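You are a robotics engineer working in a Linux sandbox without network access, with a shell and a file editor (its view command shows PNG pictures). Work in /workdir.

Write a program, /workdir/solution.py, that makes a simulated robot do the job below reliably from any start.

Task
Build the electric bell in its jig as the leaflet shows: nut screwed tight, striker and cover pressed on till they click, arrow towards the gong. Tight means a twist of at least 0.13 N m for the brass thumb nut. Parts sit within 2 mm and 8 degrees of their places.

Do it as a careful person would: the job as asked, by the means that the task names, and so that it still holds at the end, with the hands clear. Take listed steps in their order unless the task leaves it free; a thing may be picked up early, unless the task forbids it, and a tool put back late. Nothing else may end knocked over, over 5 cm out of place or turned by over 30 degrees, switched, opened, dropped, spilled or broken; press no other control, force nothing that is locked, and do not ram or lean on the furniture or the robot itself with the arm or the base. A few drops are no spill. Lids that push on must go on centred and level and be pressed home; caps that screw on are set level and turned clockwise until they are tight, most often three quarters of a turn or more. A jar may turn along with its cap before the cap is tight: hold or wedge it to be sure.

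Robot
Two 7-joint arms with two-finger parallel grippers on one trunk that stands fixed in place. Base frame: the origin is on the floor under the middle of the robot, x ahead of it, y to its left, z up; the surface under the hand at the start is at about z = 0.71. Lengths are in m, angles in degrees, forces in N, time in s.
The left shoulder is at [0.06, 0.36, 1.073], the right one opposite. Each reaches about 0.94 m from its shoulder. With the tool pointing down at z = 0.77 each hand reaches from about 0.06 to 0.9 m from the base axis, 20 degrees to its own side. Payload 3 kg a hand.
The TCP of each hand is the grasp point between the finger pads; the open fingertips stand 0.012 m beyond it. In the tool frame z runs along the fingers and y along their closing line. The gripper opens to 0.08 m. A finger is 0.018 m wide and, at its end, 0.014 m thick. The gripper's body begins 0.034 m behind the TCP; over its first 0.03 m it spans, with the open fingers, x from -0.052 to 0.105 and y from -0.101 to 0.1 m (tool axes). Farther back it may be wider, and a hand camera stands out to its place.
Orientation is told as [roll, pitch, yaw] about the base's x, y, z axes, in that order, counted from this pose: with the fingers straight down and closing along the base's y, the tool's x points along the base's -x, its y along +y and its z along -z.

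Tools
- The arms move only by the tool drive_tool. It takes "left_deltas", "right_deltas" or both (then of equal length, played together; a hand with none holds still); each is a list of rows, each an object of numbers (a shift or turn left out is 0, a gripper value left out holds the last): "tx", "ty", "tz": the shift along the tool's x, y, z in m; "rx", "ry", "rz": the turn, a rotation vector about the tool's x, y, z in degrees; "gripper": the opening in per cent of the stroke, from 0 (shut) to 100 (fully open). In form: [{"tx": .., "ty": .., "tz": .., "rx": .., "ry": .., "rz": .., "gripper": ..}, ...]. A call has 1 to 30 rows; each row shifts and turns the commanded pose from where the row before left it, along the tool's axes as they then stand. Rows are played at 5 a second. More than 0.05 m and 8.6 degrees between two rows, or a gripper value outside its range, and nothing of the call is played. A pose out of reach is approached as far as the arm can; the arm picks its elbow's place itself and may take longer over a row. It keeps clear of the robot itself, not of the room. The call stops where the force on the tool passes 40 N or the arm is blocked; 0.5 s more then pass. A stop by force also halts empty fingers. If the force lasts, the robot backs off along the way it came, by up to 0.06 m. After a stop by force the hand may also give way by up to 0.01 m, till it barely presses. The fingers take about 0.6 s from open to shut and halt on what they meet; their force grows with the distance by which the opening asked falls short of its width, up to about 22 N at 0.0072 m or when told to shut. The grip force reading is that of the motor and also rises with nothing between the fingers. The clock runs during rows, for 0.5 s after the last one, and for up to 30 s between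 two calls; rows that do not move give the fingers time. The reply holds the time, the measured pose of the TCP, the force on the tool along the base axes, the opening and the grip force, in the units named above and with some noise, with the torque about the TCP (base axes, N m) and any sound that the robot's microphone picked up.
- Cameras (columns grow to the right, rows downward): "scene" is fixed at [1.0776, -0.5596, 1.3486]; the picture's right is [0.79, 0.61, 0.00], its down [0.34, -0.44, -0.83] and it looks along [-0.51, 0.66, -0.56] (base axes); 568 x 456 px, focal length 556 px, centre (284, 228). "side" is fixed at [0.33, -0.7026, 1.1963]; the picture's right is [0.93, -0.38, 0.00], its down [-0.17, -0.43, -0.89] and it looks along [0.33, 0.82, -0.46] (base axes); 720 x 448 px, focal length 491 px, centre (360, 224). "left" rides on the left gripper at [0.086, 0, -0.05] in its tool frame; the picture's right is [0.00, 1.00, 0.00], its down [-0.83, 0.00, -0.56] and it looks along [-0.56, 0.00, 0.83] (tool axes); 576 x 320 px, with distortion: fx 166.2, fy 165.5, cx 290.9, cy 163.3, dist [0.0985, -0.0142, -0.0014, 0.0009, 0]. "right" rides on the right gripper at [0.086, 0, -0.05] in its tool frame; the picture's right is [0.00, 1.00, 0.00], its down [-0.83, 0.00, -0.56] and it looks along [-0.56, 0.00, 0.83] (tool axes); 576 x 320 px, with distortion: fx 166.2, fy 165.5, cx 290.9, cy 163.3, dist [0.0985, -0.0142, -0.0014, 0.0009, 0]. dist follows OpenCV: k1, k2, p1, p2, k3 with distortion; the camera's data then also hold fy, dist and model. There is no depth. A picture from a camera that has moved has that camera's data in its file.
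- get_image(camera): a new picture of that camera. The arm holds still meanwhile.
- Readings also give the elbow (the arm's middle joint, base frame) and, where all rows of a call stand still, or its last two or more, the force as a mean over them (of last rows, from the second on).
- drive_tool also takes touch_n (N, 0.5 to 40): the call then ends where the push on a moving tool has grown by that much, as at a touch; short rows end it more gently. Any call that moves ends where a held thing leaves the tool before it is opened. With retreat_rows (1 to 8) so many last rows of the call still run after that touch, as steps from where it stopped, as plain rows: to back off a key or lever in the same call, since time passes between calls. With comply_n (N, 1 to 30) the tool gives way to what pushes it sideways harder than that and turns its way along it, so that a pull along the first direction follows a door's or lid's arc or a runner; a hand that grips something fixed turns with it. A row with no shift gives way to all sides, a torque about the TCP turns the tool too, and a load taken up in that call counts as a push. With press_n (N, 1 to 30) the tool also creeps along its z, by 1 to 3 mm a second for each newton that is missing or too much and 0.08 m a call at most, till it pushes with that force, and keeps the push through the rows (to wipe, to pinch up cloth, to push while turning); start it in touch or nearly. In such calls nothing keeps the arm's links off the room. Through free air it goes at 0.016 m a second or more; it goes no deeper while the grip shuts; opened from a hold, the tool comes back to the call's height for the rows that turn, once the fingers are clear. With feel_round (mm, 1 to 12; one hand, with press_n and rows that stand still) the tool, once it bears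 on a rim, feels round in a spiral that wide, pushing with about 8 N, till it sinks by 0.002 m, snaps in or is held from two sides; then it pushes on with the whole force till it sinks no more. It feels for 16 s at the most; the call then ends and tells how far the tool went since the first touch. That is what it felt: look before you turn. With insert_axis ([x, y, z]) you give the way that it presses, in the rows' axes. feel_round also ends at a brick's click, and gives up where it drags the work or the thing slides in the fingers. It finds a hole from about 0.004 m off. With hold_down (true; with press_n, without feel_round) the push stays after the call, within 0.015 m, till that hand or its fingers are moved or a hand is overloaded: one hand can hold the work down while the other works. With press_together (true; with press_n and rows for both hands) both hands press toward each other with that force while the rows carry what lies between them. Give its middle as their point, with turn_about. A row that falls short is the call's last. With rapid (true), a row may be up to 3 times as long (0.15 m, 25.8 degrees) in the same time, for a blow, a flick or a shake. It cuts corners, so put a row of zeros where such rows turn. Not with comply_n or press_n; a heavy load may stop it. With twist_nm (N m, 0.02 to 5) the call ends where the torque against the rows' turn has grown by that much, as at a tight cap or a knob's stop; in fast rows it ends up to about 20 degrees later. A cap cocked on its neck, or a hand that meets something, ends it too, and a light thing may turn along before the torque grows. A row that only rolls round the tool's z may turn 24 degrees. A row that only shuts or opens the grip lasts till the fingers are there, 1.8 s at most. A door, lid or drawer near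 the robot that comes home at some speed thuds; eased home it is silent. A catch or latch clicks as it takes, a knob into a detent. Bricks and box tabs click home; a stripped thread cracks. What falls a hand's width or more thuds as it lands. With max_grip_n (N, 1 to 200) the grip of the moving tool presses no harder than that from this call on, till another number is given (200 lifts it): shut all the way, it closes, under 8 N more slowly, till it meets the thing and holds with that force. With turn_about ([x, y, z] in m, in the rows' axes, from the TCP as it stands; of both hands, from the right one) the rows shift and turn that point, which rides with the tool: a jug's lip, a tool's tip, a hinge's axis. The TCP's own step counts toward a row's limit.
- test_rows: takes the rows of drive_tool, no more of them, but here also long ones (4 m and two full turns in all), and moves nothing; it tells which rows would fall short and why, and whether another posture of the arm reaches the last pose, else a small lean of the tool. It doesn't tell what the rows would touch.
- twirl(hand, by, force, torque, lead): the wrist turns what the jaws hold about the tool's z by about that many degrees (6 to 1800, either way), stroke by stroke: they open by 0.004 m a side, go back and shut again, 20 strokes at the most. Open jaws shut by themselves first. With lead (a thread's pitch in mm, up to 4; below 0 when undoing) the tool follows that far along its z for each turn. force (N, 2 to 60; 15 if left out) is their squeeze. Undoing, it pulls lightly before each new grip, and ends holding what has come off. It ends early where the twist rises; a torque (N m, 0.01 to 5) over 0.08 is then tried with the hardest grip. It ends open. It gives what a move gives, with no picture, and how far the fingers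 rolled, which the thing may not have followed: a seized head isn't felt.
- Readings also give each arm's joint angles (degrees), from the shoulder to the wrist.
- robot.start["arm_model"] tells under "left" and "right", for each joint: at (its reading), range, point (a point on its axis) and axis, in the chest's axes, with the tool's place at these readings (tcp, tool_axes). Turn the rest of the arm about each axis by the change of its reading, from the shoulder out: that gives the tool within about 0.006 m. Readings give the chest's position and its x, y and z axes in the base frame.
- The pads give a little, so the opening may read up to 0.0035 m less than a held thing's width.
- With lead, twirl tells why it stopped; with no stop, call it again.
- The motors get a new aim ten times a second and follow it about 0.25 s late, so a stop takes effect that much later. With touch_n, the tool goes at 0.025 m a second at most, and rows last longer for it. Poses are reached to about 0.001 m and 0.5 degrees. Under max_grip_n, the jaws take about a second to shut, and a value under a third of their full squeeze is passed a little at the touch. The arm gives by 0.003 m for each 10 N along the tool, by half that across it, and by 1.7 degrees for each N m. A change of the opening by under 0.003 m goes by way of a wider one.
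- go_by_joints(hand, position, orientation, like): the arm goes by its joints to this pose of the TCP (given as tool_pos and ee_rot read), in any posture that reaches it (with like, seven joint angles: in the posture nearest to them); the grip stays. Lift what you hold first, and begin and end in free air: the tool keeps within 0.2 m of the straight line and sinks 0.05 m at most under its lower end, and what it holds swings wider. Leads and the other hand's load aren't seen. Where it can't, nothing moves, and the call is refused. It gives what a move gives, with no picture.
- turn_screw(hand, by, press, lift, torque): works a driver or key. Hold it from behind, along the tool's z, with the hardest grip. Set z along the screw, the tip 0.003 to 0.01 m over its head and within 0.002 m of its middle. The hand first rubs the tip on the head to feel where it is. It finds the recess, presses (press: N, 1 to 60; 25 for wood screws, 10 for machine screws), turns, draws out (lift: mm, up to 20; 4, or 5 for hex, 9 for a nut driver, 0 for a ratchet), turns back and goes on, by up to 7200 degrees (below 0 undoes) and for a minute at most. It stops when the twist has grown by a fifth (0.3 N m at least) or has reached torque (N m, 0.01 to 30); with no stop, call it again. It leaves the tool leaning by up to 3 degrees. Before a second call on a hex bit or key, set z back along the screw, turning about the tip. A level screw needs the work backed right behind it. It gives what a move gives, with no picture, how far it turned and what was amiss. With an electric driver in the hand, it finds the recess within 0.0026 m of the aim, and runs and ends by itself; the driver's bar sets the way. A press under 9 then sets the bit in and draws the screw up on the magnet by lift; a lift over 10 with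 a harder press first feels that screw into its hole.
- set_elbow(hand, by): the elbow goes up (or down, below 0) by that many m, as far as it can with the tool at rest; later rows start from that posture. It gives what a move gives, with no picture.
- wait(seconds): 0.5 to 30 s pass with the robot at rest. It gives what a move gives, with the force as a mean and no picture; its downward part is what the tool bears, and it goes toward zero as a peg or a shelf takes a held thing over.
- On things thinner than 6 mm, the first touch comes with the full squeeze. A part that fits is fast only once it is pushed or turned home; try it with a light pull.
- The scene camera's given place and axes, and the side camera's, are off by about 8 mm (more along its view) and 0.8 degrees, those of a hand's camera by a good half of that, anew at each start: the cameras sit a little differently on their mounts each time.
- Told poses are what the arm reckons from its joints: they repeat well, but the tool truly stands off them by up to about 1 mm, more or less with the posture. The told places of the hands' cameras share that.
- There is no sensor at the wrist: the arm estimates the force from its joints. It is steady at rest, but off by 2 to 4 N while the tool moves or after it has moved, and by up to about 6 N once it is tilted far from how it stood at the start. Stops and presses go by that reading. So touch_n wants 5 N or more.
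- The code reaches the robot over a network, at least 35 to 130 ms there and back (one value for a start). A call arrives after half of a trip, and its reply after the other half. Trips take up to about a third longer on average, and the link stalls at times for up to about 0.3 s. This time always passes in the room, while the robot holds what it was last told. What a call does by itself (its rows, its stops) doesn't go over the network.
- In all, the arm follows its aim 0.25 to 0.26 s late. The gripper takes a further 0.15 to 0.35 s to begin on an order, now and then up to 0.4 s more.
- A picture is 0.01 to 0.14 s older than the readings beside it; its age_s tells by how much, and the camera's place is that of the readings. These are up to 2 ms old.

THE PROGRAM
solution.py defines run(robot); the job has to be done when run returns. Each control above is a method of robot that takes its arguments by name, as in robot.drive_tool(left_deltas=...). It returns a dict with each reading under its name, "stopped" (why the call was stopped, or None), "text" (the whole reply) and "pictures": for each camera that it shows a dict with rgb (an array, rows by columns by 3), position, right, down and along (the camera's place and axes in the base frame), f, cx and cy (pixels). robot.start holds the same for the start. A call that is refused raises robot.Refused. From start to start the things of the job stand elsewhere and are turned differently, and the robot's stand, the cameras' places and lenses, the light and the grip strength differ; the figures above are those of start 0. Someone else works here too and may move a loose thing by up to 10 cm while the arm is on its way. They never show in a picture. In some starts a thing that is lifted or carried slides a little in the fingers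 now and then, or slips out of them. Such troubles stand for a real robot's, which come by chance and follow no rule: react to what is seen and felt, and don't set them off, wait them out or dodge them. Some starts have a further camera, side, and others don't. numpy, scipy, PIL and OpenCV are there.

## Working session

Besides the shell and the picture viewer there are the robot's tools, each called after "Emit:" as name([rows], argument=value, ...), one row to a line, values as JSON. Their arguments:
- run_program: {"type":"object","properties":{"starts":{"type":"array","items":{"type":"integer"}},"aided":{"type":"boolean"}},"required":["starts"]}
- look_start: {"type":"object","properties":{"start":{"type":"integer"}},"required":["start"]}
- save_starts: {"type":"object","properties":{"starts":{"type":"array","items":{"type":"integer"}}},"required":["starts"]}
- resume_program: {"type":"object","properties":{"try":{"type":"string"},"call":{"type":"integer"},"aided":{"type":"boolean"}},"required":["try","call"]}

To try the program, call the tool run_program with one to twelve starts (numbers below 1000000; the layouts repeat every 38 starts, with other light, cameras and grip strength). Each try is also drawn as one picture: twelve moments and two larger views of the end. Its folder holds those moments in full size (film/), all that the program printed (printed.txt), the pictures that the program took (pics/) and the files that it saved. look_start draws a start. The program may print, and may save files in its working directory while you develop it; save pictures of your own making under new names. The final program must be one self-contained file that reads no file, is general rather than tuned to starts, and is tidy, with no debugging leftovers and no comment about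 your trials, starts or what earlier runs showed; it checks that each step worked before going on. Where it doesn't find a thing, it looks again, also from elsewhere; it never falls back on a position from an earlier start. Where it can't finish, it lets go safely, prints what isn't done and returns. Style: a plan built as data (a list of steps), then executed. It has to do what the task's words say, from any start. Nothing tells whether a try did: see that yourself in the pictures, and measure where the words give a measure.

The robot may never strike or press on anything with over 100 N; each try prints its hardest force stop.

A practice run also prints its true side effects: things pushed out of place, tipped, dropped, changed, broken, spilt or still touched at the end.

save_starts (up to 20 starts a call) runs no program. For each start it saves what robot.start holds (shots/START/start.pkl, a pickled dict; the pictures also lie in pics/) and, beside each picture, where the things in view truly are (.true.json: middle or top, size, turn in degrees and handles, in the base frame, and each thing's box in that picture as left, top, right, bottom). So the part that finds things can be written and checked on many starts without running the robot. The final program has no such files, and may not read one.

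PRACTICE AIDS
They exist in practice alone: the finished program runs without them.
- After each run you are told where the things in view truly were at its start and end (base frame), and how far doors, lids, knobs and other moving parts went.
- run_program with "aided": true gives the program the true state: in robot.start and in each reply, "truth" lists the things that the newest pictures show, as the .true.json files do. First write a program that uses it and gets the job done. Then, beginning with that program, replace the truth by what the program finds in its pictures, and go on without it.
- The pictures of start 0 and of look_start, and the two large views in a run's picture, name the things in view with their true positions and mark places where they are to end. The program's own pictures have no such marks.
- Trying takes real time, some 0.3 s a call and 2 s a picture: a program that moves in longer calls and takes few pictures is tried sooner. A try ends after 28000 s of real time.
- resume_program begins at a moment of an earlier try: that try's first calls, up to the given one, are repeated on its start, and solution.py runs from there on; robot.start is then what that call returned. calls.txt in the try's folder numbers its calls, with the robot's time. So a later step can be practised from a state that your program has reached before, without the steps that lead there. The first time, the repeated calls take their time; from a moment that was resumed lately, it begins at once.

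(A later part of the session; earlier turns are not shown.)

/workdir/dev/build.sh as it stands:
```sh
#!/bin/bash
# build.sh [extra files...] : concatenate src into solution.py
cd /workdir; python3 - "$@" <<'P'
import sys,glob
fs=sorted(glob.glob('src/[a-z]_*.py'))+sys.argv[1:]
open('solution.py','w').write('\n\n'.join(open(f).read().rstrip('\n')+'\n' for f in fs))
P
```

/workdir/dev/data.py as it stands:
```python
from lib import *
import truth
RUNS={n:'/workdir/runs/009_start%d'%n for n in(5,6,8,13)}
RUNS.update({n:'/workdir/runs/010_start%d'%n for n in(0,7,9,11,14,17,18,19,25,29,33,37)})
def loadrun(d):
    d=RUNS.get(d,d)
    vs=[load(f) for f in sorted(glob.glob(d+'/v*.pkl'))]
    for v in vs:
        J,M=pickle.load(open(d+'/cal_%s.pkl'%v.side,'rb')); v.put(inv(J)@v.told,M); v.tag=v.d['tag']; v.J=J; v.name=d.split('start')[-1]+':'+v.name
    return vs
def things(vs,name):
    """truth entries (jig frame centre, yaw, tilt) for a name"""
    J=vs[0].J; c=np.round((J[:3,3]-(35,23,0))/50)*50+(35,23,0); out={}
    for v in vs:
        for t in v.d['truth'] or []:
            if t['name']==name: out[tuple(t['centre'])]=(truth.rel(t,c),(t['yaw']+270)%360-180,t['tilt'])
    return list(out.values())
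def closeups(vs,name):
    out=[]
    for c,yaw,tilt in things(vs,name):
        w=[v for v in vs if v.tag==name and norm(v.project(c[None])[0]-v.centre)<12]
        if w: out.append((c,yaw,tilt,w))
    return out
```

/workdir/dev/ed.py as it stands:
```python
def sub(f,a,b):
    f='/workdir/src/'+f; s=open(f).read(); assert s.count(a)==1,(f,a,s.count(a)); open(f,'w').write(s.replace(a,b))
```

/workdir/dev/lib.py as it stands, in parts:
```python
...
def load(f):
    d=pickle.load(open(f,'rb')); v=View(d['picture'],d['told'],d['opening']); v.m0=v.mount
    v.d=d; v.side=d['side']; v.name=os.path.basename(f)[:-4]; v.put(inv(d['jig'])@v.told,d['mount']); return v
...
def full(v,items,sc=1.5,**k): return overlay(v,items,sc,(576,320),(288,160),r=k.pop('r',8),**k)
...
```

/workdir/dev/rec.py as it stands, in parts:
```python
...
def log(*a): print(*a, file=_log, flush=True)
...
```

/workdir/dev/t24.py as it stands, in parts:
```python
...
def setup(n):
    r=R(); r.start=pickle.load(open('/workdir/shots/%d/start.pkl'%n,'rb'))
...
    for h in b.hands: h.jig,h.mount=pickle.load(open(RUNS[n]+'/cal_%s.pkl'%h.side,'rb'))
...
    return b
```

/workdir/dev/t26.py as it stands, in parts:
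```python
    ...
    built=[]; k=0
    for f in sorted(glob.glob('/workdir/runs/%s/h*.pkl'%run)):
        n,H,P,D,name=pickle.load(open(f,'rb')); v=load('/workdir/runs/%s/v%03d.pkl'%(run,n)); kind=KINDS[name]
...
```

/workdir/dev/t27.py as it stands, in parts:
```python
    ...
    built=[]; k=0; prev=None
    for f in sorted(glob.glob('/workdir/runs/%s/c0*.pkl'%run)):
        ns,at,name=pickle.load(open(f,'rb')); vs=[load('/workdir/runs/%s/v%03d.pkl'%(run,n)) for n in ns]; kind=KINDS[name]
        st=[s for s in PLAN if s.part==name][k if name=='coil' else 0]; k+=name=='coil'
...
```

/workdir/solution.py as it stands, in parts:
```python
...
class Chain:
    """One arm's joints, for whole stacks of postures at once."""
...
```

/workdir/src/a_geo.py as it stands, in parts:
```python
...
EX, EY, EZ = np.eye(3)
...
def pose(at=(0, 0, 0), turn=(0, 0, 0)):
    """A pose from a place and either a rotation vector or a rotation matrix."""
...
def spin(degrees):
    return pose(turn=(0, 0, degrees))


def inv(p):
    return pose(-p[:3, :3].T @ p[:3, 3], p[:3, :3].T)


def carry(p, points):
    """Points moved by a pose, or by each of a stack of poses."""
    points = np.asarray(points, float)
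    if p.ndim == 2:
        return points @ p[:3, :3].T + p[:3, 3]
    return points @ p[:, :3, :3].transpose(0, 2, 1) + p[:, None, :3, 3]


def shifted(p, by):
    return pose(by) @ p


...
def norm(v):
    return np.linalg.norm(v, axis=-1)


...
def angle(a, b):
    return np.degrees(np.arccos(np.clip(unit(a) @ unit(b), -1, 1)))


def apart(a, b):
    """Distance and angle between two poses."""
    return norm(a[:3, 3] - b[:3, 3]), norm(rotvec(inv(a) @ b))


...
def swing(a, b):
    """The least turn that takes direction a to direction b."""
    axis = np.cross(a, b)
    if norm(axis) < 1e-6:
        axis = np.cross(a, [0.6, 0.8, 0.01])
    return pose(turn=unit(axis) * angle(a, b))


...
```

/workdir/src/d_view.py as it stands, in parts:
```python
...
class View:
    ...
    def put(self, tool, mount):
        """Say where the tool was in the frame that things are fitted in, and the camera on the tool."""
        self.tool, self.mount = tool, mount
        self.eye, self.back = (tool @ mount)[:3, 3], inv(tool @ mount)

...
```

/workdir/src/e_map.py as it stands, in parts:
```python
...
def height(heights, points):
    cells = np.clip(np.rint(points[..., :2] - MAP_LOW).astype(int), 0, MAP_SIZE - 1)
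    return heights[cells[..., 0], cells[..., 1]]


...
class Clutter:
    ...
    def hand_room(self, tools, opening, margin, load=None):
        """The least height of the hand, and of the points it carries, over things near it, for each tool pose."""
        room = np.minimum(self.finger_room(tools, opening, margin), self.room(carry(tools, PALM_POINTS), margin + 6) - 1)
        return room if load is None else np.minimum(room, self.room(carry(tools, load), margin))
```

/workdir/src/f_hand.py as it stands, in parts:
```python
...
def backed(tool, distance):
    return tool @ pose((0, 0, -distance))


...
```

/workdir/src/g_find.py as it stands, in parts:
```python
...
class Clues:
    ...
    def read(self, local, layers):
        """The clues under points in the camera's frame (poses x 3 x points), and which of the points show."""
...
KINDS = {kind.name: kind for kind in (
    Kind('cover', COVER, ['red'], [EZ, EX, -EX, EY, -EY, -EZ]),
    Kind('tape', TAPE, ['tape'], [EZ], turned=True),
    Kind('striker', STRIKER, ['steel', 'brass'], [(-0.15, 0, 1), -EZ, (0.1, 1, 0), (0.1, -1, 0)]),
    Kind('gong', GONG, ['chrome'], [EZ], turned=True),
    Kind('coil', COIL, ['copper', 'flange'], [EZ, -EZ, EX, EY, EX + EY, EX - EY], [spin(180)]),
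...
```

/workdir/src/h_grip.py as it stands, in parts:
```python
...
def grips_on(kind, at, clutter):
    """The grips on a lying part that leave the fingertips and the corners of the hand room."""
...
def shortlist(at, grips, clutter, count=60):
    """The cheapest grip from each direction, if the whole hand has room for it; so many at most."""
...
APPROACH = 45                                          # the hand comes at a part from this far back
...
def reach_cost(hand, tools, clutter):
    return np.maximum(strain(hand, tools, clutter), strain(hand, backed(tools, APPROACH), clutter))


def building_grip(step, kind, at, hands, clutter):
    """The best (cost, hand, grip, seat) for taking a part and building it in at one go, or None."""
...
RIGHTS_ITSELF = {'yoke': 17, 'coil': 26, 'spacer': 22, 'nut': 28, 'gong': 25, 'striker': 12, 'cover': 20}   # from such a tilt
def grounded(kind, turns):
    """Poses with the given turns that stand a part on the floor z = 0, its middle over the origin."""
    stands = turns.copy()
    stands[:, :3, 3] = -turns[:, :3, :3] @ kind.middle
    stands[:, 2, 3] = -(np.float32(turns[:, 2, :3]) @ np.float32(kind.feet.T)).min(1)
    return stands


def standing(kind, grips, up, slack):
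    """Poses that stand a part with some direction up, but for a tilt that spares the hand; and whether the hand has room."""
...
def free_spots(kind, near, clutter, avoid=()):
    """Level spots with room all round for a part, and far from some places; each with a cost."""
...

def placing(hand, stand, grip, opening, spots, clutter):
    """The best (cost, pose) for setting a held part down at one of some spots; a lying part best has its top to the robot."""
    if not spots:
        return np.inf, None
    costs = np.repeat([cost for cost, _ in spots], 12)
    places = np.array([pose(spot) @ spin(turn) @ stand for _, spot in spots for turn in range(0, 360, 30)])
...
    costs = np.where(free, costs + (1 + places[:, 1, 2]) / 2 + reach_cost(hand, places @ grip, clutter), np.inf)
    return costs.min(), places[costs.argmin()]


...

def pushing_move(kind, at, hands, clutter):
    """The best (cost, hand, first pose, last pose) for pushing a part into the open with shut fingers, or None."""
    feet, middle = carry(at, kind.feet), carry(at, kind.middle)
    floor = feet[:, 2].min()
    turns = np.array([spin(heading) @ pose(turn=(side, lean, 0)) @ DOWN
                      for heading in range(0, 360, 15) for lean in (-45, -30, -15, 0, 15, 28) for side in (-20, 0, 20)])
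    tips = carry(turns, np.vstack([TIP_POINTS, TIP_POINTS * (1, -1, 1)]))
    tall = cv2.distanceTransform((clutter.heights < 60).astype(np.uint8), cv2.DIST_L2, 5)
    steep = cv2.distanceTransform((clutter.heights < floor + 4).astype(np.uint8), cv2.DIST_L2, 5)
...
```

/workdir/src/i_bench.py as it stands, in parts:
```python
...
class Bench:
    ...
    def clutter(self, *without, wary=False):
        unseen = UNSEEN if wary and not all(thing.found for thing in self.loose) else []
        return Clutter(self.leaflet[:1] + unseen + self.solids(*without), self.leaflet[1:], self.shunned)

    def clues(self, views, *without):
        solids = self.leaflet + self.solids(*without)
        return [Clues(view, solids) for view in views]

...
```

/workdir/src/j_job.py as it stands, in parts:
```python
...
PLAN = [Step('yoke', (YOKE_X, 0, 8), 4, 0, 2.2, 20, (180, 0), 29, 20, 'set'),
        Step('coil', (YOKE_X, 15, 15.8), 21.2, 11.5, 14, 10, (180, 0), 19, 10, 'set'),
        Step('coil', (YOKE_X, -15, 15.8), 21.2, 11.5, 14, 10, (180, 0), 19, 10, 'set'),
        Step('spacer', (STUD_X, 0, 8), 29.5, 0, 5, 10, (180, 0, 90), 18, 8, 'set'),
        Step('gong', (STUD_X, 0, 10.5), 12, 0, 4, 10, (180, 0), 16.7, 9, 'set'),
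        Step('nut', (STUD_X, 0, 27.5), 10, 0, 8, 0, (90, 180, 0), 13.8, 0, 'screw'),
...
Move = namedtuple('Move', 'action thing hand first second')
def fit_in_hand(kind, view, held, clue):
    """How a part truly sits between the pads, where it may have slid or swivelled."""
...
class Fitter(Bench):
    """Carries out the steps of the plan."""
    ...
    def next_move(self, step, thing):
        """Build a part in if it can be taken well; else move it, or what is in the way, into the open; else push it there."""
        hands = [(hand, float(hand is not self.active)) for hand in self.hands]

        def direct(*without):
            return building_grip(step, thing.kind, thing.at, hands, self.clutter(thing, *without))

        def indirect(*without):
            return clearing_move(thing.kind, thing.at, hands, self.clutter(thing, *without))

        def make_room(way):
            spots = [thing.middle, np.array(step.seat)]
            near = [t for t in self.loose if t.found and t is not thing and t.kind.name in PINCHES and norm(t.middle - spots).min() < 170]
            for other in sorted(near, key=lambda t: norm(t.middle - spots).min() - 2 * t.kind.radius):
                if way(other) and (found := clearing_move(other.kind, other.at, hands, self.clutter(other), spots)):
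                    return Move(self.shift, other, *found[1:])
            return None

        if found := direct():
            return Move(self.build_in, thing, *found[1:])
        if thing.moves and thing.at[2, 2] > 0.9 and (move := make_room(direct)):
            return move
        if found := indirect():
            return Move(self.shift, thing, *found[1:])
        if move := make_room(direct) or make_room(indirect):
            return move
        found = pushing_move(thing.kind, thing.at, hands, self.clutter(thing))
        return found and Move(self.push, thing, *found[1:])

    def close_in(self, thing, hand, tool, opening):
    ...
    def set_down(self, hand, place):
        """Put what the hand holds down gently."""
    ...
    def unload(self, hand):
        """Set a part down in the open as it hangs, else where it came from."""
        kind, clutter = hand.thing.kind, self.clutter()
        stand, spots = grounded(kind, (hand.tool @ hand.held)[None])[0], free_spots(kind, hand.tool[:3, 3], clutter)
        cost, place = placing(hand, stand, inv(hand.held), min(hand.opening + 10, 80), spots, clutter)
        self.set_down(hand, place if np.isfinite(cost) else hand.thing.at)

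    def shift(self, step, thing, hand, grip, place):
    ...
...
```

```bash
        costs = strain(hand, tools, clutter) + angle(tools[:, :3, 0], hand.tool[:3, 0]) / 90
        hand.travel(raised(tools[costs.argmin()], 20), clutter, opening)
        return tools[costs.argmin()]

    def press(self, step, thing, hand):
        """Press a part home with the fingertips; one that clicks, harder if it hasn't yet."""
        tool = self.reach_over(step, hand, carry(thing.at, (0, 0, step.top + TIP)), step.spread)
        hand.ease(raised(tool, step.seat[2] - thing.at[2, 3] - 2), 1.5, 6)
        for force in (20, 30) if step.finish == 'click' else (10,):
            hand.press(force)
            log('  pressed', force, (hand.tool - tool)[:3, 3], 'clicks', hand.clicks)  #dev
            if hand.clicks:
                break
        thing.fast, thing.presses = hand.clicks > 0, thing.presses + 1
        hand.back_off(APPROACH)

    def screw(self, thing, hand, seat):
        """Run the nut that is between the fingers down its thread, stroke by stroke, and twist it tight."""
        thing.presses += 1
        axis, level, turned = seat[:3, 3] * (1, 1, 0), seat[2, 3] + 15.5, 0

        def upright(lift=0):
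            along = hand.goal[:3, 0]
            return pose(axis + (level + lift) * EZ, (0, 0, np.degrees(np.arctan2(-along[1], -along[0])))) @ DOWN

        def roll(degrees):
            count = int(abs(degrees) // 23) + 1
            hand.drive([hand.goal @ spin(degrees * k / count) for k in range(1, count + 1)])

        while turned < 360 * THREAD_TURNS:
            hand.grip(0)
            stroke, start = max(min(hand.roll_room()[0] - 20, 360 * THREAD_TURNS + 1 - turned), 8), raised(hand.goal, -1.2)
            turns = np.linspace(0, stroke, int(stroke // 8.4) + 2)
            hand.drive([nudged(start, np.array([0, 0, -PITCH * turn / 360, 0, 0, -turn]), axis) for turn in turns])
            turned += stroke
            hand.grip(28)
            hand.drive(between(hand.goal, upright(max(4.5 - PITCH * turned / 360, 0)), 4, 4))
            roll(30 - hand.roll_room()[1] if turned < 360 * THREAD_TURNS else (hand.roll_room()[0] - hand.roll_room()[1]) / 2)
        proofs = 0
        for torque in TIGHT:
            hand.note(self.robot.twirl(hand=hand.side, by=240, force=60, torque=torque, lead=PITCH))
            proofs = proofs + 1 if 'torque asked for' in hand.reading['text'] else 0
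            hand.drive(between(hand.goal, upright(), 4, 4))
            if proofs == 2:
                break
        thing.fast = proofs > 0
        hand.back_off(APPROACH)

    def seat_fit(self, step, thing, hand):
        """A part's pose at its seat, as seen from two sides, or None if it isn't there."""
        kind, seat = thing.kind, pose(step.seat)
        thing.put(seat)
        views = self.inspect(thing, hand)
        clues = self.clues(views, thing)
        turns = [pose(kind.middle, turn) @ pose(-kind.middle) for turn in ((0, 0, 0), (0, 0, 90), (0, 0, 180), (180, 0, 0), (127.3, 127.3, 0))]
        fits = []
        for turn in turns[:5 if step.part in ('coil', 'nut') else 3 if step.part == 'cover' else 1]:
            poses = np.array([raised(seat, up) @ turn for up in range(-1, 14)])
            start = poses[kind.rate(poses, clues)[0].argmax()]
            fits.append(refine(kind, start, views, (2, 1.5, 1.5), (1, 1, 1, 2, 2, 4), PILLAR + self.solids(thing))[0])
        total, seen = kind.rate(np.array(fits), clues)
        best = (total - 0.15 * seen[0] * (np.arange(len(fits)) > 0)).argmax()
        at = inv(self.jig_shift(views)) @ fits[best]
        log('  seat fit', (total / seen).round(2), (at - seat)[:3, 3], rotvec(at), 'raw', (fits[best] - seat)[:3, 3])  #dev
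        del clues
        self.review(views)
        return at if total[best] > 0 else None

    def secure(self, step, thing, hand):
        """See how a part sits in its seat, and make it fast or press it down if it needs that."""
        seat, at = pose(step.seat), self.seat_fit(step, thing, hand)
        if at is None:
            thing.seated = thing.found = False
            raise Setback('the %s is not in its seat' % step.part)
        thing.at = min(at @ thing.kind.twins, key=lambda at: norm(rotvec(at)))
        off = (thing.at - seat)[:3, 3]
        askew = angle(thing.at[:3, 2], EZ) if thing.kind.turned else norm(rotvec(thing.at))
        home = off[2] < 1.5 + thing.presses and norm(off[:2]) < 2.5 and askew < 8
        if home and (thing.fast or step.finish == 'set' or step.finish == 'click' and thing.presses > 1):
            thing.at, thing.built = seat, True
        elif thing.fast and thing.presses > 2:
            raise Setback('the %s is fast but does not sit right' % step.part)
        elif askew > 20 or thing.presses > (2 if step.finish == 'click' else 0) and step.finish != 'screw':
            thing.seated = False
        elif step.finish == 'screw':
            hand.ease(self.reach_over(step, hand, thing.at[:3, 3] + (0, 0, 15), 30), 2)
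            self.screw(thing, hand, raised(thing.at, -off[2]))
        else:
            self.press(step, thing, hand)

    def finish(self):
        """Put down whatever is still held, and take the hand away."""
        for action in (self.unload, self.lower, self.park):
            try:
                if self.active and (self.active.thing or action == self.park):
                    action(self.active)
            except (Setback, self.robot.Refused) as trouble:
                print(trouble)

    def lower(self, hand):
        hand.ease(raised(hand.goal, BENCH_Z - hand.goal[2, 3]), 4)
        self.let_go(hand, hand.tool @ hand.held, 10)


def run(robot):
    fitter, todo = Fitter(robot), list(PLAN)
    for _ in range(3):
        try:
            fitter.start()
        except (Setback, robot.Refused) as trouble:
            print(trouble)
            continue
        while todo and fitter.carry_out(todo[0]):
            todo.pop(0)
        break
    fitter.finish()
    print('Not done: ' + ', '.join(step.part for step in todo) if todo else 'The bell is built.')
E
python3 - <<'E'
from ed import sub
sub('g_find.py','''    """The poses near some places that suit the pictures best, as (score, pose), best first."""''','''    """The score and the pose, near some places, that suit the pictures best."""''')
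sub('g_find.py','''    scores, poses = (np.array(part) for part in zip(*(polish(kind, at, clues, heights, others) for at in best)))
    return [(scores[k], poses[k]) for k in distinct(kind, poses, scores, 0.25 * kind.radius, 3)]
''','''    return max((polish(kind, at, clues, heights, others) for at in best), key=lambda found: found[0])
''')
E
cat > wrap.py <<'E'
import traceback
_init = Hand.__init__
def _reg(self, robot, side): _init(self, robot, side); robot.hands[side] = self
Hand.__init__ = _reg
_run = run
def run(robot):
    try: _run(Spy(robot))
    except Exception: log(traceback.format_exc()); print(traceback.format_exc()[-600:])
    print('real', round(time.time() - _t0), 'cpu', round(time.process_time()), 'MB', resource.getrusage(0).ru_maxrss // 1024)
E
cat > t24.py <<'E'
from data import *
def log(*a): pass
class R: Refused=KeyError
def setup(n):
    r=R(); r.start=pickle.load(open('/workdir/shots/%d/start.pkl'%n,'rb'))
    b=Fitter(r); L,res=pickle.load(open('/tmp/det%d.pkl'%n,'rb')); b.leaflet=[s.moved(L) for s in LEAFLET]; b.active=b.hands[1]
    for h in b.hands: h.jig,h.mount=pickle.load(open(RUNS[n]+'/cal_%s.pkl'%h.side,'rb'))
    for t,(nm,T,_) in zip(b.things,res): t.put(max(T@t.kind.twins,key=lambda a:round(a[2,2],3)))
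    return b
E
cat > t28.py <<'E'
from t24 import *
import lib
lib.log=log
for n in map(int,sys.argv[1:]):
    b=setup(n)
    for st in PLAN:
        t0_=min([t for t in b.things if t.kind.name==st.part and not t.built],key=lambda t:-t.at[2,2]); out=''
        for k in range(6):
            t0=time.time(); m=b.next_move(st,t0_)
            if m is None: out+=' STUCK'; break
            b.active=m.hand; t=m.thing; cl=b.clutter(t)
            if m.action==b.build_in: out+=' direct %s %.1f'%(m.hand.side[0],m.first['cost']); break
            out+=' [%s %s tilt %d]'%(t.kind.name,t.middle.round(),angle(t.at[:3,2],EZ))
            if m.action==b.push:
                out+=' push %s by %s (%.1fs);'%(m.hand.side[0],(m.second-m.first)[:2,3].round(),time.time()-t0); t.at=shifted(t.at,(m.second-m.first)[:3,3]*.93); continue
            h,g,P=m[2:]; t.moves+=1
            out+=' %s g%.1f lean %d->%d to %s tilt %d (%.1fs);'%(h.side[0],g['cost'],angle((t.at@g['pose'])[:3,2],-EZ),angle((P@g['pose'])[:3,2],-EZ),carry(P,t.kind.middle).round(),angle(P[:3,2],EZ),time.time()-t0)
            rests=[up@tw[:3,:3].T for up in t.kind.rests[:,2,:3] for tw in t.kind.twins]
            if t.kind.turned: rests=[carry(spin(a),u) for u in rests for a in range(0,360,5)]
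            up=max(rests,key=lambda u:u@P[2,:3]); R=swing(P[:3,:3]@up,EZ)@P; m_=carry(P,t.kind.middle)
            t.at=pose((m_[0],m_[1],float(height(cl.heights,m_))))@grounded(t.kind,R[None])[0]; t.at=max(t.at@t.kind.twins,key=lambda a:round(a[2,2],3))
        if 'tilt' in out or 'STUCK' in out: print(n,st.part,out)
        t0_.at=pose(st.seat); t0_.built=t0_.seated=True
E
time bash both.sh t28.py
```

```text
0 coil  [coil [-218. -127.   -1.] tilt 89] r g1.1 lean 50->29 to [-140.   10.   12.] tilt 10 (2.2s); direct r 2.7
0 nut  [nut [284.  -7.  -8.] tilt 179] r g4.4 lean 50->31 to [140.   0.  11.] tilt 98 (4.0s); [nut [140.   0.  10.] tilt 90] r g5.0 lean 15->46 to [140.  -0.  11.] tilt 27 (1.5s); direct r 1.9
0 striker  [striker [-204.   74.    7.] tilt 8] r g0.5 lean 16->33 to [160.   0.  17.] tilt 8 (1.5s); direct r 0.1
5 coil  [coil [-143. -127.   -1.] tilt 90] r g1.1 lean 51->29 to [-140.   10.   12.] tilt 10 (1.3s); direct r 2.7
5 nut  [nut [259. -14.  -4.] tilt 80] r g4.6 lean 25->43 to [160. -10.   9.] tilt 11 (1.5s); direct r 1.9
6 yoke  [yoke [-244.  130.  -10.] tilt 95] r g0.5 lean 9->8 to [150. -40.   5.] tilt 96 (1.5s); [yoke [150. -40.   5.] tilt 96] l g2.5 lean 56->33 to [150. -40.  15.] tilt 6 (0.8s); direct l 0.0
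7 yoke  [yoke [-205.  132.  -10.] tilt 95] push l by [46. 12.] (2.9s); [yoke [-162.  143.  -10.] tilt 95] l g0.5 lean 1->1 to [-70. 170. -10.] tilt 96 (1.9s); [yoke [-70. 170. -10.] tilt 96] l g5.5 lean 21->57 to [150.   0.  16.] tilt 16 (0.7s); direct l 0.0
7 spacer  [spacer [309. -32.  -6.] tilt 89] r g3.8 lean 49->31 to [190.  -0.  10.] tilt 8 (1.1s); direct r 0.1
8 coil  [coil [-233. -120.   -2.] tilt 90] r g2.8 lean 20->51 to [-140.   10.   13.] tilt 18 (1.4s); direct r 2.7
9 coil  [coil [-171.  138.   -3.] tilt 89] l g0.0 lean 0->4 to [-140.   40.   12.] tilt 90 (2.5s); [coil [-140.   40.   12.] tilt 90] l g2.7 lean 14->48 to [190.   0.  14.] tilt 25 (1.2s); direct l 2.7
11 yoke  [yoke [-214.  124.    8.] tilt 21] r g1.0 lean 35->38 to [150.  30.  15.] tilt 6 (1.0s); direct r 0.0
11 striker  [striker [-216.    7.   12.] tilt 16] r g0.2 lean 4->28 to [160.   0.  17.] tilt 8 (1.2s); direct r 0.1
13 coil  [coil [-162. -120.   -5.] tilt 0] l g0.3 lean 14->14 to [-140.    0.   10.] tilt 0 (4.0s); direct l 2.7
13 striker  [striker [-218.   34.    9.] tilt 13] l g0.5 lean 11->33 to [160.   0.  17.] tilt 8 (1.0s); direct l 0.1
14 coil  [coil [ 10. 126.  -2.] tilt 89] r g0.9 lean 9->0 to [-140.   40.   12.] tilt 90 (4.1s); [coil [-140.   40.   12.] tilt 90] r g2.7 lean 14->48 to [-150.  -10.   14.] tilt 25 (1.6s); direct r 2.7
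17 yoke  STUCK
17 coil  [coil [-211. -117.   -5.] tilt 0] l g0.1 lean 0->0 to [-140.   10.   10.] tilt 0 (3.0s); direct l 2.7
17 coil  [coil [ -24. -116.   -5.] tilt 0] l g0.1 lean 0->0 to [-140.   10.   10.] tilt 0 (2.6s); direct l 2.7
18 coil  [coil [-224.   -5.   10.] tilt 0] l g0.5 lean 30->29 to [-140.   10.   10.] tilt 0 (3.1s); direct l 3.0
18 striker  [cover [-23. 122.  19.] tilt 22] l g0.0 lean 2->19 to [160.   0.  23.] tilt 0 (1.8s); direct l 1.5
19 coil  [coil [133. 172.  -1.] tilt 16] r g0.1 lean 1->14 to [140.  40.  10.] tilt 0 (1.7s); direct r 2.7
25 coil  [coil [-162.  136.   -1.] tilt 90] l g0.0 lean 0->0 to [-140.   40.   14.] tilt 90 (3.5s); [coil [-140.   40.   14.] tilt 90] r g1.4 lean 54->24 to [-140.   40.   12.] tilt 10 (1.2s); direct r 2.7
29 coil  [coil [-218.  123.   -2.] tilt 90] r g0.3 lean 19->19 to [-140.   40.   12.] tilt 90 (2.5s); [coil [-140.   40.   12.] tilt 90] r g2.7 lean 14->48 to [140. -40.  14.] tilt 25 (1.3s); direct r 2.7
33 coil  [coil [-250.  -51.   10.] tilt 0] l g0.4 lean 20->19 to [-140.   20.   10.] tilt 0 (2.8s); direct l 2.7
37 coil  [coil [-237.  142.   -3.] tilt 89] l g3.5 lean 17->15 to [140. -20.  12.] tilt 90 (3.9s); [coil [140. -20.  12.] tilt 90] l g1.0 lean 49->29 to [140. -20.  12.] tilt 10 (2.1s); direct l 2.7
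real	2m1.394s
user	3m50.597s
sys	0m1.809s
```

```bash
cd /workdir/dev; python3 - <<'E'
from ed import sub
sub('j_job.py','''        def make_room(way):''','''        def pushing(*without):
            return pushing_move(thing.kind, thing.at, hands, self.clutter(thing, *without))

        def make_room(way):''')
sub('j_job.py','''        found = pushing_move(thing.kind, thing.at, hands, self.clutter(thing))
        return found and Move(self.push, thing, *found[1:])
''','''        if found := pushing():
            return Move(self.push, thing, *found[1:])
        return make_room(pushing)
''')
E
cat > t34.py <<'E'
from t24 import *
import lib
lib.log=print
for run in sys.argv[1:]:
    b=setup(29); k=0
    for t in b.things: t.put(None,False)
    b.review=lambda v:None
    for f,g in zip(sorted(glob.glob('/workdir/runs/%s/h*.pkl'%run)),sorted(glob.glob('/workdir/runs/%s/c0*.pkl'%run))):
        n,H,P,D,name=pickle.load(open(f,'rb')); v=load('/workdir/runs/%s/v%03d.pkl'%(run,n)); kind=KINDS[name]
        st=[s for s in PLAN if s.part==name][k if name=='coil' else 0]; k+=name=='coil'
        t=[t for t in b.things if t.kind is kind and not t.built][0]
        print(run,name); cl=b.clues([v])[0]
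        fit_in_hand(kind,v,inv(v.tool)@H,cl)
        fit_in_hand(kind,v,pose((3,0,-3),(0,10,0))@inv(v.tool)@H,cl)
        ns,at,name=pickle.load(open(g,'rb')); vs=[load('/workdir/runs/%s/v%03d.pkl'%(run,n)) for n in ns]
        b.inspect=lambda *a:vs
        b.seat_fit(st,t,None); t.built=True
E
export OMP_NUM_THREADS=1; (python3 t28.py 17 > /tmp/a.txt 2>&1 &  python3 t34.py 011_start1 011_start29; wait; cat /tmp/a.txt)
```

```text
011_start1 yoke
  in hand [0.33 0.33 0.44 0.51 0.37] [[0.5, 0.0, -0.2, -2.1], [-1.4, 0.0, -0.2, 3.2]]
  in hand [0.04 0.52 0.46 0.43 0.55] [[0.1, 0.1, 0.1, -0.0], [-6.4, 0.1, 3.6, -6.4]]
  seat fit [0.5] [-0.36 -0.32  0.29] [-0.09 -0.85 -0.09] raw [0.14 0.05 0.46]
011_start1 coil
  in hand [0.95 0.96 1.01 1.01 0.93] [[0.3, -0.5, -0.7, -1.4], [1.0, -0.4, -1.6, -0.4]]
  in hand [0.38 1.11 1.05 1.12 1.02] [[0.3, -0.4, -0.0, -0.0], [-3.7, -0.5, 1.6, -9.2]]
  seat fit [0.4  0.03 0.43 0.08 0.05] [-0.24  0.13  0.75] [0.09 1.71 1.61] raw [0.15 0.15 0.82]
011_start1 coil
  in hand [0.91 0.96 0.99 0.99 0.96] [[0.4, 0.2, -0.5, -2.4], [0.8, 0.1, -1.4, -0.1]]
  in hand [0.35 1.1  1.12 0.94 1.09] [[-0.3, 0.1, 0.4, 0.8], [-4.2, 0.2, 1.9, -10.8]]
  seat fit [ 0.31 -0.03  0.35 -0.05 -0.01] [-0.04  0.19  0.72] [0.95 0.91 0.33] raw [0.25 0.36 0.86]
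011_start1 spacer
  in hand [0.65 0.6  0.57 0.4  0.58] [[-0.3, -0.1, -0.2, -0.8], [-0.3, -0.1, 0.0, -2.8]]
  in hand [0.2  0.55 0.58 0.59 0.55] [[-0.8, 0.1, 0.3, -0.2], [-4.9, -0.1, 2.8, -10.8]]
  seat fit [0.96] [ 0.3  -0.01  0.43] [-1.02  0.88 -0.29] raw [0.73 0.06 0.77]
011_start1 gong
  in hand [0.76 0.76 0.67 0.67 0.8 ] [[0.1, 0.0, -0.3, 0.1], [-4.5, 0.1, 2.9, -3.0]]
  in hand [0.11 0.7  0.73 0.57 0.61] [[-0.7, -0.0, 0.3, -0.9], [-3.8, 0.0, 2.1, -11.1]]
  seat fit [0.93] [ 0.46 -0.25  0.98] [-0.6  -1.64  0.14] raw [ 0.44 -0.26  1.14]
011_start1 nut
  in hand [1.28 1.39 1.21 1.38 1.27] [[-0.7, 0.1, -0.2, 0.6], [-3.0, 0.2, 1.1, 0.4]]
  in hand [0.6  1.44 1.22 1.37 1.35] [[0.1, 0.1, -0.0, -1.1], [-7.1, 0.2, 4.0, -10.7]]
  seat fit [1.59 1.53 1.57 1.29 1.3 ] [ 0.11 -0.48  1.1 ] [-0.52 -0.54  0.74] raw [ 0.39 -0.47  1.18]
011_start1 striker
  in hand [1.13 1.1  1.13 1.12 1.13] [[0.4, -0.2, -0.7, -1.2], [-1.5, -0.2, 0.9, -5.3]]
  in hand [0.72 1.33 1.34 1.27 0.99] [[-0.3, 0.2, 0.1, -1.2], [-3.8, -0.3, 1.8, -16.4]]
  seat fit [0.7] [-0.35  0.04  0.46] [-0.11  0.44  0.33] raw [0.05 0.11 0.66]
011_start1 cover
  in hand [1.64 1.76 1.86 1.82 1.67] [[0.3, 0.2, -0.7, -0.0], [-2.1, 0.9, 0.1, 0.1]]
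  in hand [0.83 1.74 1.91 1.82 1.8 ] [[-0.4, 0.1, -0.1, -0.1], [-5.8, 1.0, 3.3, -11.2]]
  seat fit [2.42 1.03 2.08] [-0.11 -0.07  0.85] [0.32 0.07 0.53] raw [-0.17 -0.34  1.2 ]
011_start29 yoke
  in hand [0.25 0.37 0.32 0.28 0.35] [[0.8, 0.1, -0.9, -1.2], [-2.2, 0.1, -1.4, 5.9]]
  in hand [-0.07  0.35  0.33  0.43  0.35] [[-1.0, 0.2, 1.0, 1.1], [-6.4, 0.1, 3.0, -8.0]]
  seat fit [0.5] [-0.    0.18  0.34] [ 0.24 -1.26  0.63] raw [0.28 0.26 0.54]
011_start29 coil
  in hand [0.82 0.98 0.89 1.   0.89] [[0.3, -0.1, -0.7, -0.9], [-2.9, -0.1, 1.0, -0.9]]
  in hand [0.64 0.97 0.96 0.87 0.86] [[0.4, -0.1, -0.5, -3.6], [-7.3, -0.1, 4.0, -11.5]]
  seat fit [ 0.42 -0.02  0.38  0.15  0.08] [-0.16 -0.47  0.81] [0.6  0.53 0.35] raw [ 0.22 -0.53  1.02]
011_start29 spacer
  in hand [0.69 0.7  0.63 0.7  0.66] [[-0.1, 0.2, -0.4, -2.1], [0.1, 0.2, -0.5, -3.2]]
  in hand [0.35 0.72 0.64 0.6  0.64] [[-0.7, -0.4, 0.0, -0.8], [-3.8, 0.2, 2.0, -11.4]]
  seat fit [0.94] [ 0.8  -0.71  0.43] [-1.35 -0.55 -0.38] raw [ 0.77 -0.65  0.57]
011_start29 gong
  in hand [0.54 0.67 0.7  0.64 0.5 ] [[0.3, 0.2, -0.4, 0.3], [-4.9, 0.2, 3.4, -5.2]]
  in hand [0.   0.67 0.77 0.76 0.63] [[0.0, -0.1, 0.0, -0.2], [-8.8, 0.2, 5.6, -16.3]]
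  seat fit [0.83] [ 0.59 -0.47  0.85] [-0.93 -2.02  0.05] raw [ 0.65 -0.59  0.98]
011_start29 nut
  in hand [1.23 1.41 1.46 1.34 1.23] [[-0.6, -0.0, -0.4, -0.3], [-2.3, -0.2, 0.3, 1.3]]
  in hand [0.88 1.29 1.4  1.14 1.18] [[0.0, -0.3, -0.2, -2.7], [-6.6, -0.2, 3.3, -10.0]]
  seat fit [1.42 1.32 1.41 1.12 1.09] [-0.14 -0.17  0.17] [-1.53  0.35  0.54] raw [ 0.06 -0.55  0.3 ]
011_start29 striker
  in hand [1.06 1.07 1.07 0.94 0.96] [[0.2, 0.0, -0.2, -1.1], [-7.0, -0.2, 5.3, -5.3]]
  in hand [0.52 1.12 1.15 1.07 0.87] [[0.1, 0.2, 0.5, -0.4], [-1.9, 0.0, 1.3, -12.8]]
  seat fit [0.82] [-0.51 -0.19  0.62] [-0.36  0.65 -0.07] raw [-0.32 -0.1   0.93]
011_start29 cover
  in hand [2.25 2.81 2.93 2.69 2.7 ] [[-0.2, 0.4, -0.9, -1.4], [-7.2, 0.6, 14.3, 17.8]]
  in hand [2.11 3.44 3.4  3.09 2.84] [[-0.4, 0.0, -0.7, -0.7], [-7.5, -0.3, 14.8, 6.7]]
  seat fit [2.45 1.13 2.25] [ 2.1  -0.1   1.91] [-0.53 -1.71  0.1 ] raw [ 2.51 -0.03  2.02]
17 yoke  [cover [-117.   96.   24.] tilt 0] l g0.0 lean 0->0 to [160.   0.  23.] tilt 0 (4.7s); [yoke [-216.  130.  -10.] tilt 96] push l by [71. 19.] (2.4s); [yoke [-150.  148.  -10.] tilt 96] l g0.2 lean 3->3 to [-80. 170. -10.] tilt 96 (2.7s); [yoke [-80. 170. -10.] tilt 96] l g5.5 lean 21->57 to [-130.  170.    1.] tilt 16 (0.5s); [yoke [-130.  170.   -0.] tilt 0] l g0.9 lean 54->54 to [-170.  170.   -0.] tilt 0 (1.2s); [yoke [-170.  170.   -0.] tilt 0] l g0.9 lean 54->54 to [-160.  170.   -0.] tilt 0 (1.3s);
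17 coil  [coil [-211. -117.   -5.] tilt 0] l g0.1 lean 0->0 to [-140.   10.   10.] tilt 0 (2.9s); direct l 2.7
17 coil  [coil [ -24. -116.   -5.] tilt 0] l g0.1 lean 0->0 to [-140.   10.   10.] tilt 0 (3.0s); direct l 2.7
```

```bash
cd /workdir/dev; python3 - <<'E'
from ed import sub
s=open('/workdir/src/h_grip.py').read()
a=s.index('def placing('); b=s.index('def pushing_move')
s=s[:a]+'''def placings(hand, stand, grip, opening, spots, clutter):
    """The (cost, pose) of each way to set a held part down at one of some spots; a lying part best has its top to the robot."""
    if not spots:
        return []
    costs = np.repeat([cost for cost, _ in spots], 12)
    places = np.array([pose(spot) @ spin(turn) @ stand for _, spot in spots for turn in range(0, 360, 30)])
    free = np.min([clutter.hand_room(backed(places @ grip, back), opening, 3) for back in (0, 20, APPROACH)], 0) > 0.5
    costs = np.where(free, costs + (1 + places[:, 1, 2]) / 2 + reach_cost(hand, places @ grip, clutter), np.inf)
    return [(costs[k], places[k]) for k in np.argsort(costs) if np.isfinite(costs[k])]


def setting_moves(kind, at, ups, tilt, hands, spots, clutter):
    """The (cost, hand, grip, place) of ways to set a part down with one of some directions up, best first."""
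    grips, moves = grips_on(kind, at, clutter), []
    fines = np.full(len(grips), np.inf)
    for up in ups:
        for share in (1, 0.7, 0.4, 0):
            stands, fits = standing(kind, grips, up, share * tilt)
            fits &= 2.5 * share ** 2 < fines
            grips['stand'][fits], fines[fits] = stands[fits], 2.5 * share ** 2
    grips['cost'] += fines + 0.01 * angle((at @ grips['pose'])[:, :3, 2], -EZ)
    grips = shortlist(at, grips, clutter)
    for hand, extra in hands if len(grips) else ():
        costs = grips['cost'] + extra + reach_cost(hand, at @ grips['pose'], clutter)
        for k in np.argsort(costs)[:min(5, np.isfinite(costs).sum())]:
            ways = placings(hand, grips[k]['stand'], grips[k]['pose'], min(grips[k]['width'] + 10, 80), spots, clutter)
            moves += [(costs[k] + cost, hand, grips[k], place) for cost, place in ways]
    return sorted(moves, key=lambda move: move[0])


def clearing_move(kind, at, hands, clutter, suits=lambda rest: True, avoid=()):
    """The best (cost, hand, grip, place) for moving a part into the open, or None.

    If it can be, the part is stood upright in a pose that suits. Else it goes, on its side if it is upside down,
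    to where it can be stood up."""
    middle = carry(at, kind.middle)
    spots = free_spots(kind, middle, clutter, avoid)
    rests = [up @ twin[:3, :3].T for up in kind.rests[:, 2, :3] for twin in kind.twins]
    ups = [carry(spin(turn), up) for up in rests for turn in (range(0, 360, 15) if kind.turned else [0])]

    def lying_up(p):
        return max(ups, key=lambda up: up @ p[2, :3])

    def standing_moves(start):
        return setting_moves(kind, start, rests[:len(kind.twins)], RIGHTS_ITSELF[kind.name], hands, spots, clutter)

    moves, test, tried = standing_moves(at), suits, []
    if not moves:
        test, others = standing_moves, [spot for spot in spots if norm(spot[1] - middle) > 35]
        if at[2, 2] < -0.5:
            moves = setting_moves(kind, at, [up for up in ups if abs(up[2]) < 0.5], 12, hands, others, clutter)
        moves = moves or setting_moves(kind, at, [lying_up(at)], 8, hands, others, clutter)
    for move in moves:
        spot, turn = carry(move[3], kind.middle), swing(move[3][:3, :3] @ lying_up(move[3]), EZ) @ move[3]
        rest = shifted(grounded(kind, turn[None])[0], (*spot[:2], height(clutter.heights, spot)))
        if len(tried) < 15 and all(max(apart(rest, other)) > 40 for other in tried):
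            if test(max(rest @ kind.twins, key=lambda at: round(at[2, 2], 3))):
                return move
            tried.append(rest)
    return moves[0] if moves else None


'''+s[b:]
open('/workdir/src/h_grip.py','w').write(s)
sub('j_job.py',"""        def indirect(*without):
            return clearing_move(thing.kind, thing.at, hands, self.clutter(thing, *without))
""","""        def indirect(*without):
            clutter = self.clutter(thing, *without)
            return clearing_move(thing.kind, thing.at, hands, clutter, lambda at: building_grip(step, thing.kind, at, hands, clutter))
""")
sub('j_job.py',"self.clutter(other), spots)","self.clutter(other), avoid=spots)")
sub('j_job.py',"""        cost, place = placing(hand, stand, inv(hand.held), min(hand.opening + 10, 80), spots, clutter)
        self.set_down(hand, place if np.isfinite(cost) else hand.thing.at)
""","""        ways = placings(hand, stand, inv(hand.held), min(hand.opening + 10, 80), spots, clutter)
        self.set_down(hand, ways[0][1] if ways else hand.thing.at)
""")
E
export OMP_NUM_THREADS=1; (python3 t28.py 17 > /tmp/a.txt 2>&1 & python3 t28.py 7 0; wait; cat /tmp/a.txt); cat truth.py; python3 -c "
import pickle;print(pickle.load(open('/workdir/runs/010_start7/v012.pkl','rb'))['truth'][:3])"
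```

```text
7 yoke  [yoke [-205.  132.  -10.] tilt 95] push l by [46. 12.] (3.8s); [yoke [-162.  143.  -10.] tilt 95] l g0.5 lean 1->1 to [-70. 170. -10.] tilt 96 (1.4s); [yoke [-70. 170. -10.] tilt 96] l g5.5 lean 21->57 to [150.   0.  16.] tilt 16 (1.0s); direct l 0.0
7 spacer  [spacer [309. -32.  -6.] tilt 89] r g3.8 lean 49->31 to [190.  -0.  10.] tilt 8 (2.6s); direct r 0.1
0 coil  [coil [-218. -127.   -1.] tilt 89] r g1.1 lean 50->29 to [-140.   10.   12.] tilt 10 (2.7s); direct r 2.7
0 nut  [nut [284.  -7.  -8.] tilt 179] r g4.4 lean 50->31 to [140.   0.  11.] tilt 98 (4.3s); [nut [140.   0.  10.] tilt 90] r g5.0 lean 15->46 to [140.  -0.  11.] tilt 27 (2.3s); direct r 1.9
0 striker  [striker [-204.   74.    7.] tilt 8] r g0.5 lean 16->33 to [160.   0.  17.] tilt 8 (1.6s); direct r 0.1
17 yoke  [cover [-117.   96.   24.] tilt 0] l g0.0 lean 0->0 to [160.   0.  23.] tilt 0 (5.1s); [yoke [-216.  130.  -10.] tilt 96] push l by [71. 19.] (3.3s); [yoke [-150.  148.  -10.] tilt 96] l g0.2 lean 3->3 to [-80. 170. -10.] tilt 96 (1.8s); [yoke [-80. 170. -10.] tilt 96] l g5.5 lean 21->57 to [-130.  170.    1.] tilt 16 (1.1s); [yoke [-130.  170.   -0.] tilt 0] l g1.3 lean 44->45 to [-120.  170.   -0.] tilt 0 (2.2s); direct l 0.0
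17 coil  [coil [-211. -117.   -5.] tilt 0] l g0.1 lean 0->0 to [-140.   10.   10.] tilt 0 (4.1s); direct l 2.7
17 coil  [coil [ -24. -116.   -5.] tilt 0] l g0.1 lean 0->0 to [-140.   10.   10.] tilt 0 (3.6s); direct l 2.7
import json,glob,numpy as np
def layout(n):
    T={}
    for m in (n%38,n%38+38):
      for f in glob.glob('/workdir/shots/%d/pics/*.true.json'%m):
        d=json.load(open(f)); d=d if isinstance(d,list) else d.get('things',d.get('truth'))
        for t in d: T[(t['name'],tuple(np.round(t['centre'],2)))]=t
    L=list(T.values())
    b=[t for t in L if t['name'] in('black bell base','bell board')]
    c=np.array(b[0]['centre'])*1000 if b else None
    return L,c
def rel(t,c):
    p=np.array(t['centre'])*1000; return np.array([-(p[1]-c[1]),p[0]-c[0],p[2]-725])
NAMES = ['iron yoke', 'bell coil', 'white gong spacer', 'chrome gong', 'brass thumb nut', 'bell striker', 'red bell cover']
if __name__=='__main__':
  for n in range(38):
    L,c=layout(n)
    if c is None: print(n,'no jig');continue
    s=''
    for t in L:
        p=rel(t,c).round().astype(int)
        if t['name'] in('bell leaflet','brown scrap box') : s+=' | %s %s %s %d'%(t['name'][5:12],p[:2],(np.array(t['size'])*1000).astype(int) if n<3 else '',t['yaw']+90)
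    for t in L:
        p=rel(t,c).round().astype(int)
        if t['name'] in NAMES and p[0]<-185: s+=' | %s %s y%d t%d'%(t['name'].split()[-1],p,(t['yaw']+270)%360-180,t['tilt'])
    print(n,s)
[{'name': 'iron yoke', 'centre': [0.716, 0.177, 0.715], 'size': [0.012, 0.046, 0.029], 'yaw': 25.0, 'tilt': 97, 'foot_top_z': [0.707, 0.723]}, {'name': 'bell coil', 'centre': [0.568, 0.088, 0.734], 'size': [0.026, 0.024, 0.019], 'yaw': 103.0, 'tilt': 0, 'foot_top_z': [0.725, 0.744]}, {'name': 'bell coil', 'centre': [0.622, 0.196, 0.734], 'size': [0.026, 0.024, 0.019], 'yaw': -61.0, 'tilt': 0, 'foot_top_z': [0.725, 0.744]}]
```

```bash
cd /workdir/dev; cat >> wrap.py <<'E'
_regard = Fitter.regard
def _regard2(self, hand):
    before, kind = hand.held, hand.thing.kind
    view = _regard(self, hand)
    pickle.dump((view.n, kind.name, before, hand.held), open('h%03d.pkl' % view.n, 'wb'))
    near = [t for t in view.truth or [] if kind.name in t['name'] and 'wound' not in t['name'] and (kind.name != 'gong' or 'spacer' not in t['name'])]
    if near:
        t = min(near, key=lambda t: norm(1000 * np.array(t['centre']) - view.told[:3, 3]))
        true = carry(inv(view.told), 1000 * np.array(t['centre']))
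        log('  TRUE slip', (true - carry(before, kind.middle)).round(1), 'fit', (carry(hand.held, kind.middle) - carry(before, kind.middle)).round(1), 'tilt', t['tilt'], 'mine', round(angle((view.tool @ before)[:3, 2], EZ)), round(angle((view.tool @ hand.held)[:3, 2], EZ)))
    return view
Fitter.regard = _regard2
E
./build.sh dev/rec.py dev/wrap.py; python3 -m pyflakes ../solution.py 2>&1 | head
```

```text
python3.13: No module named pyflakes
```

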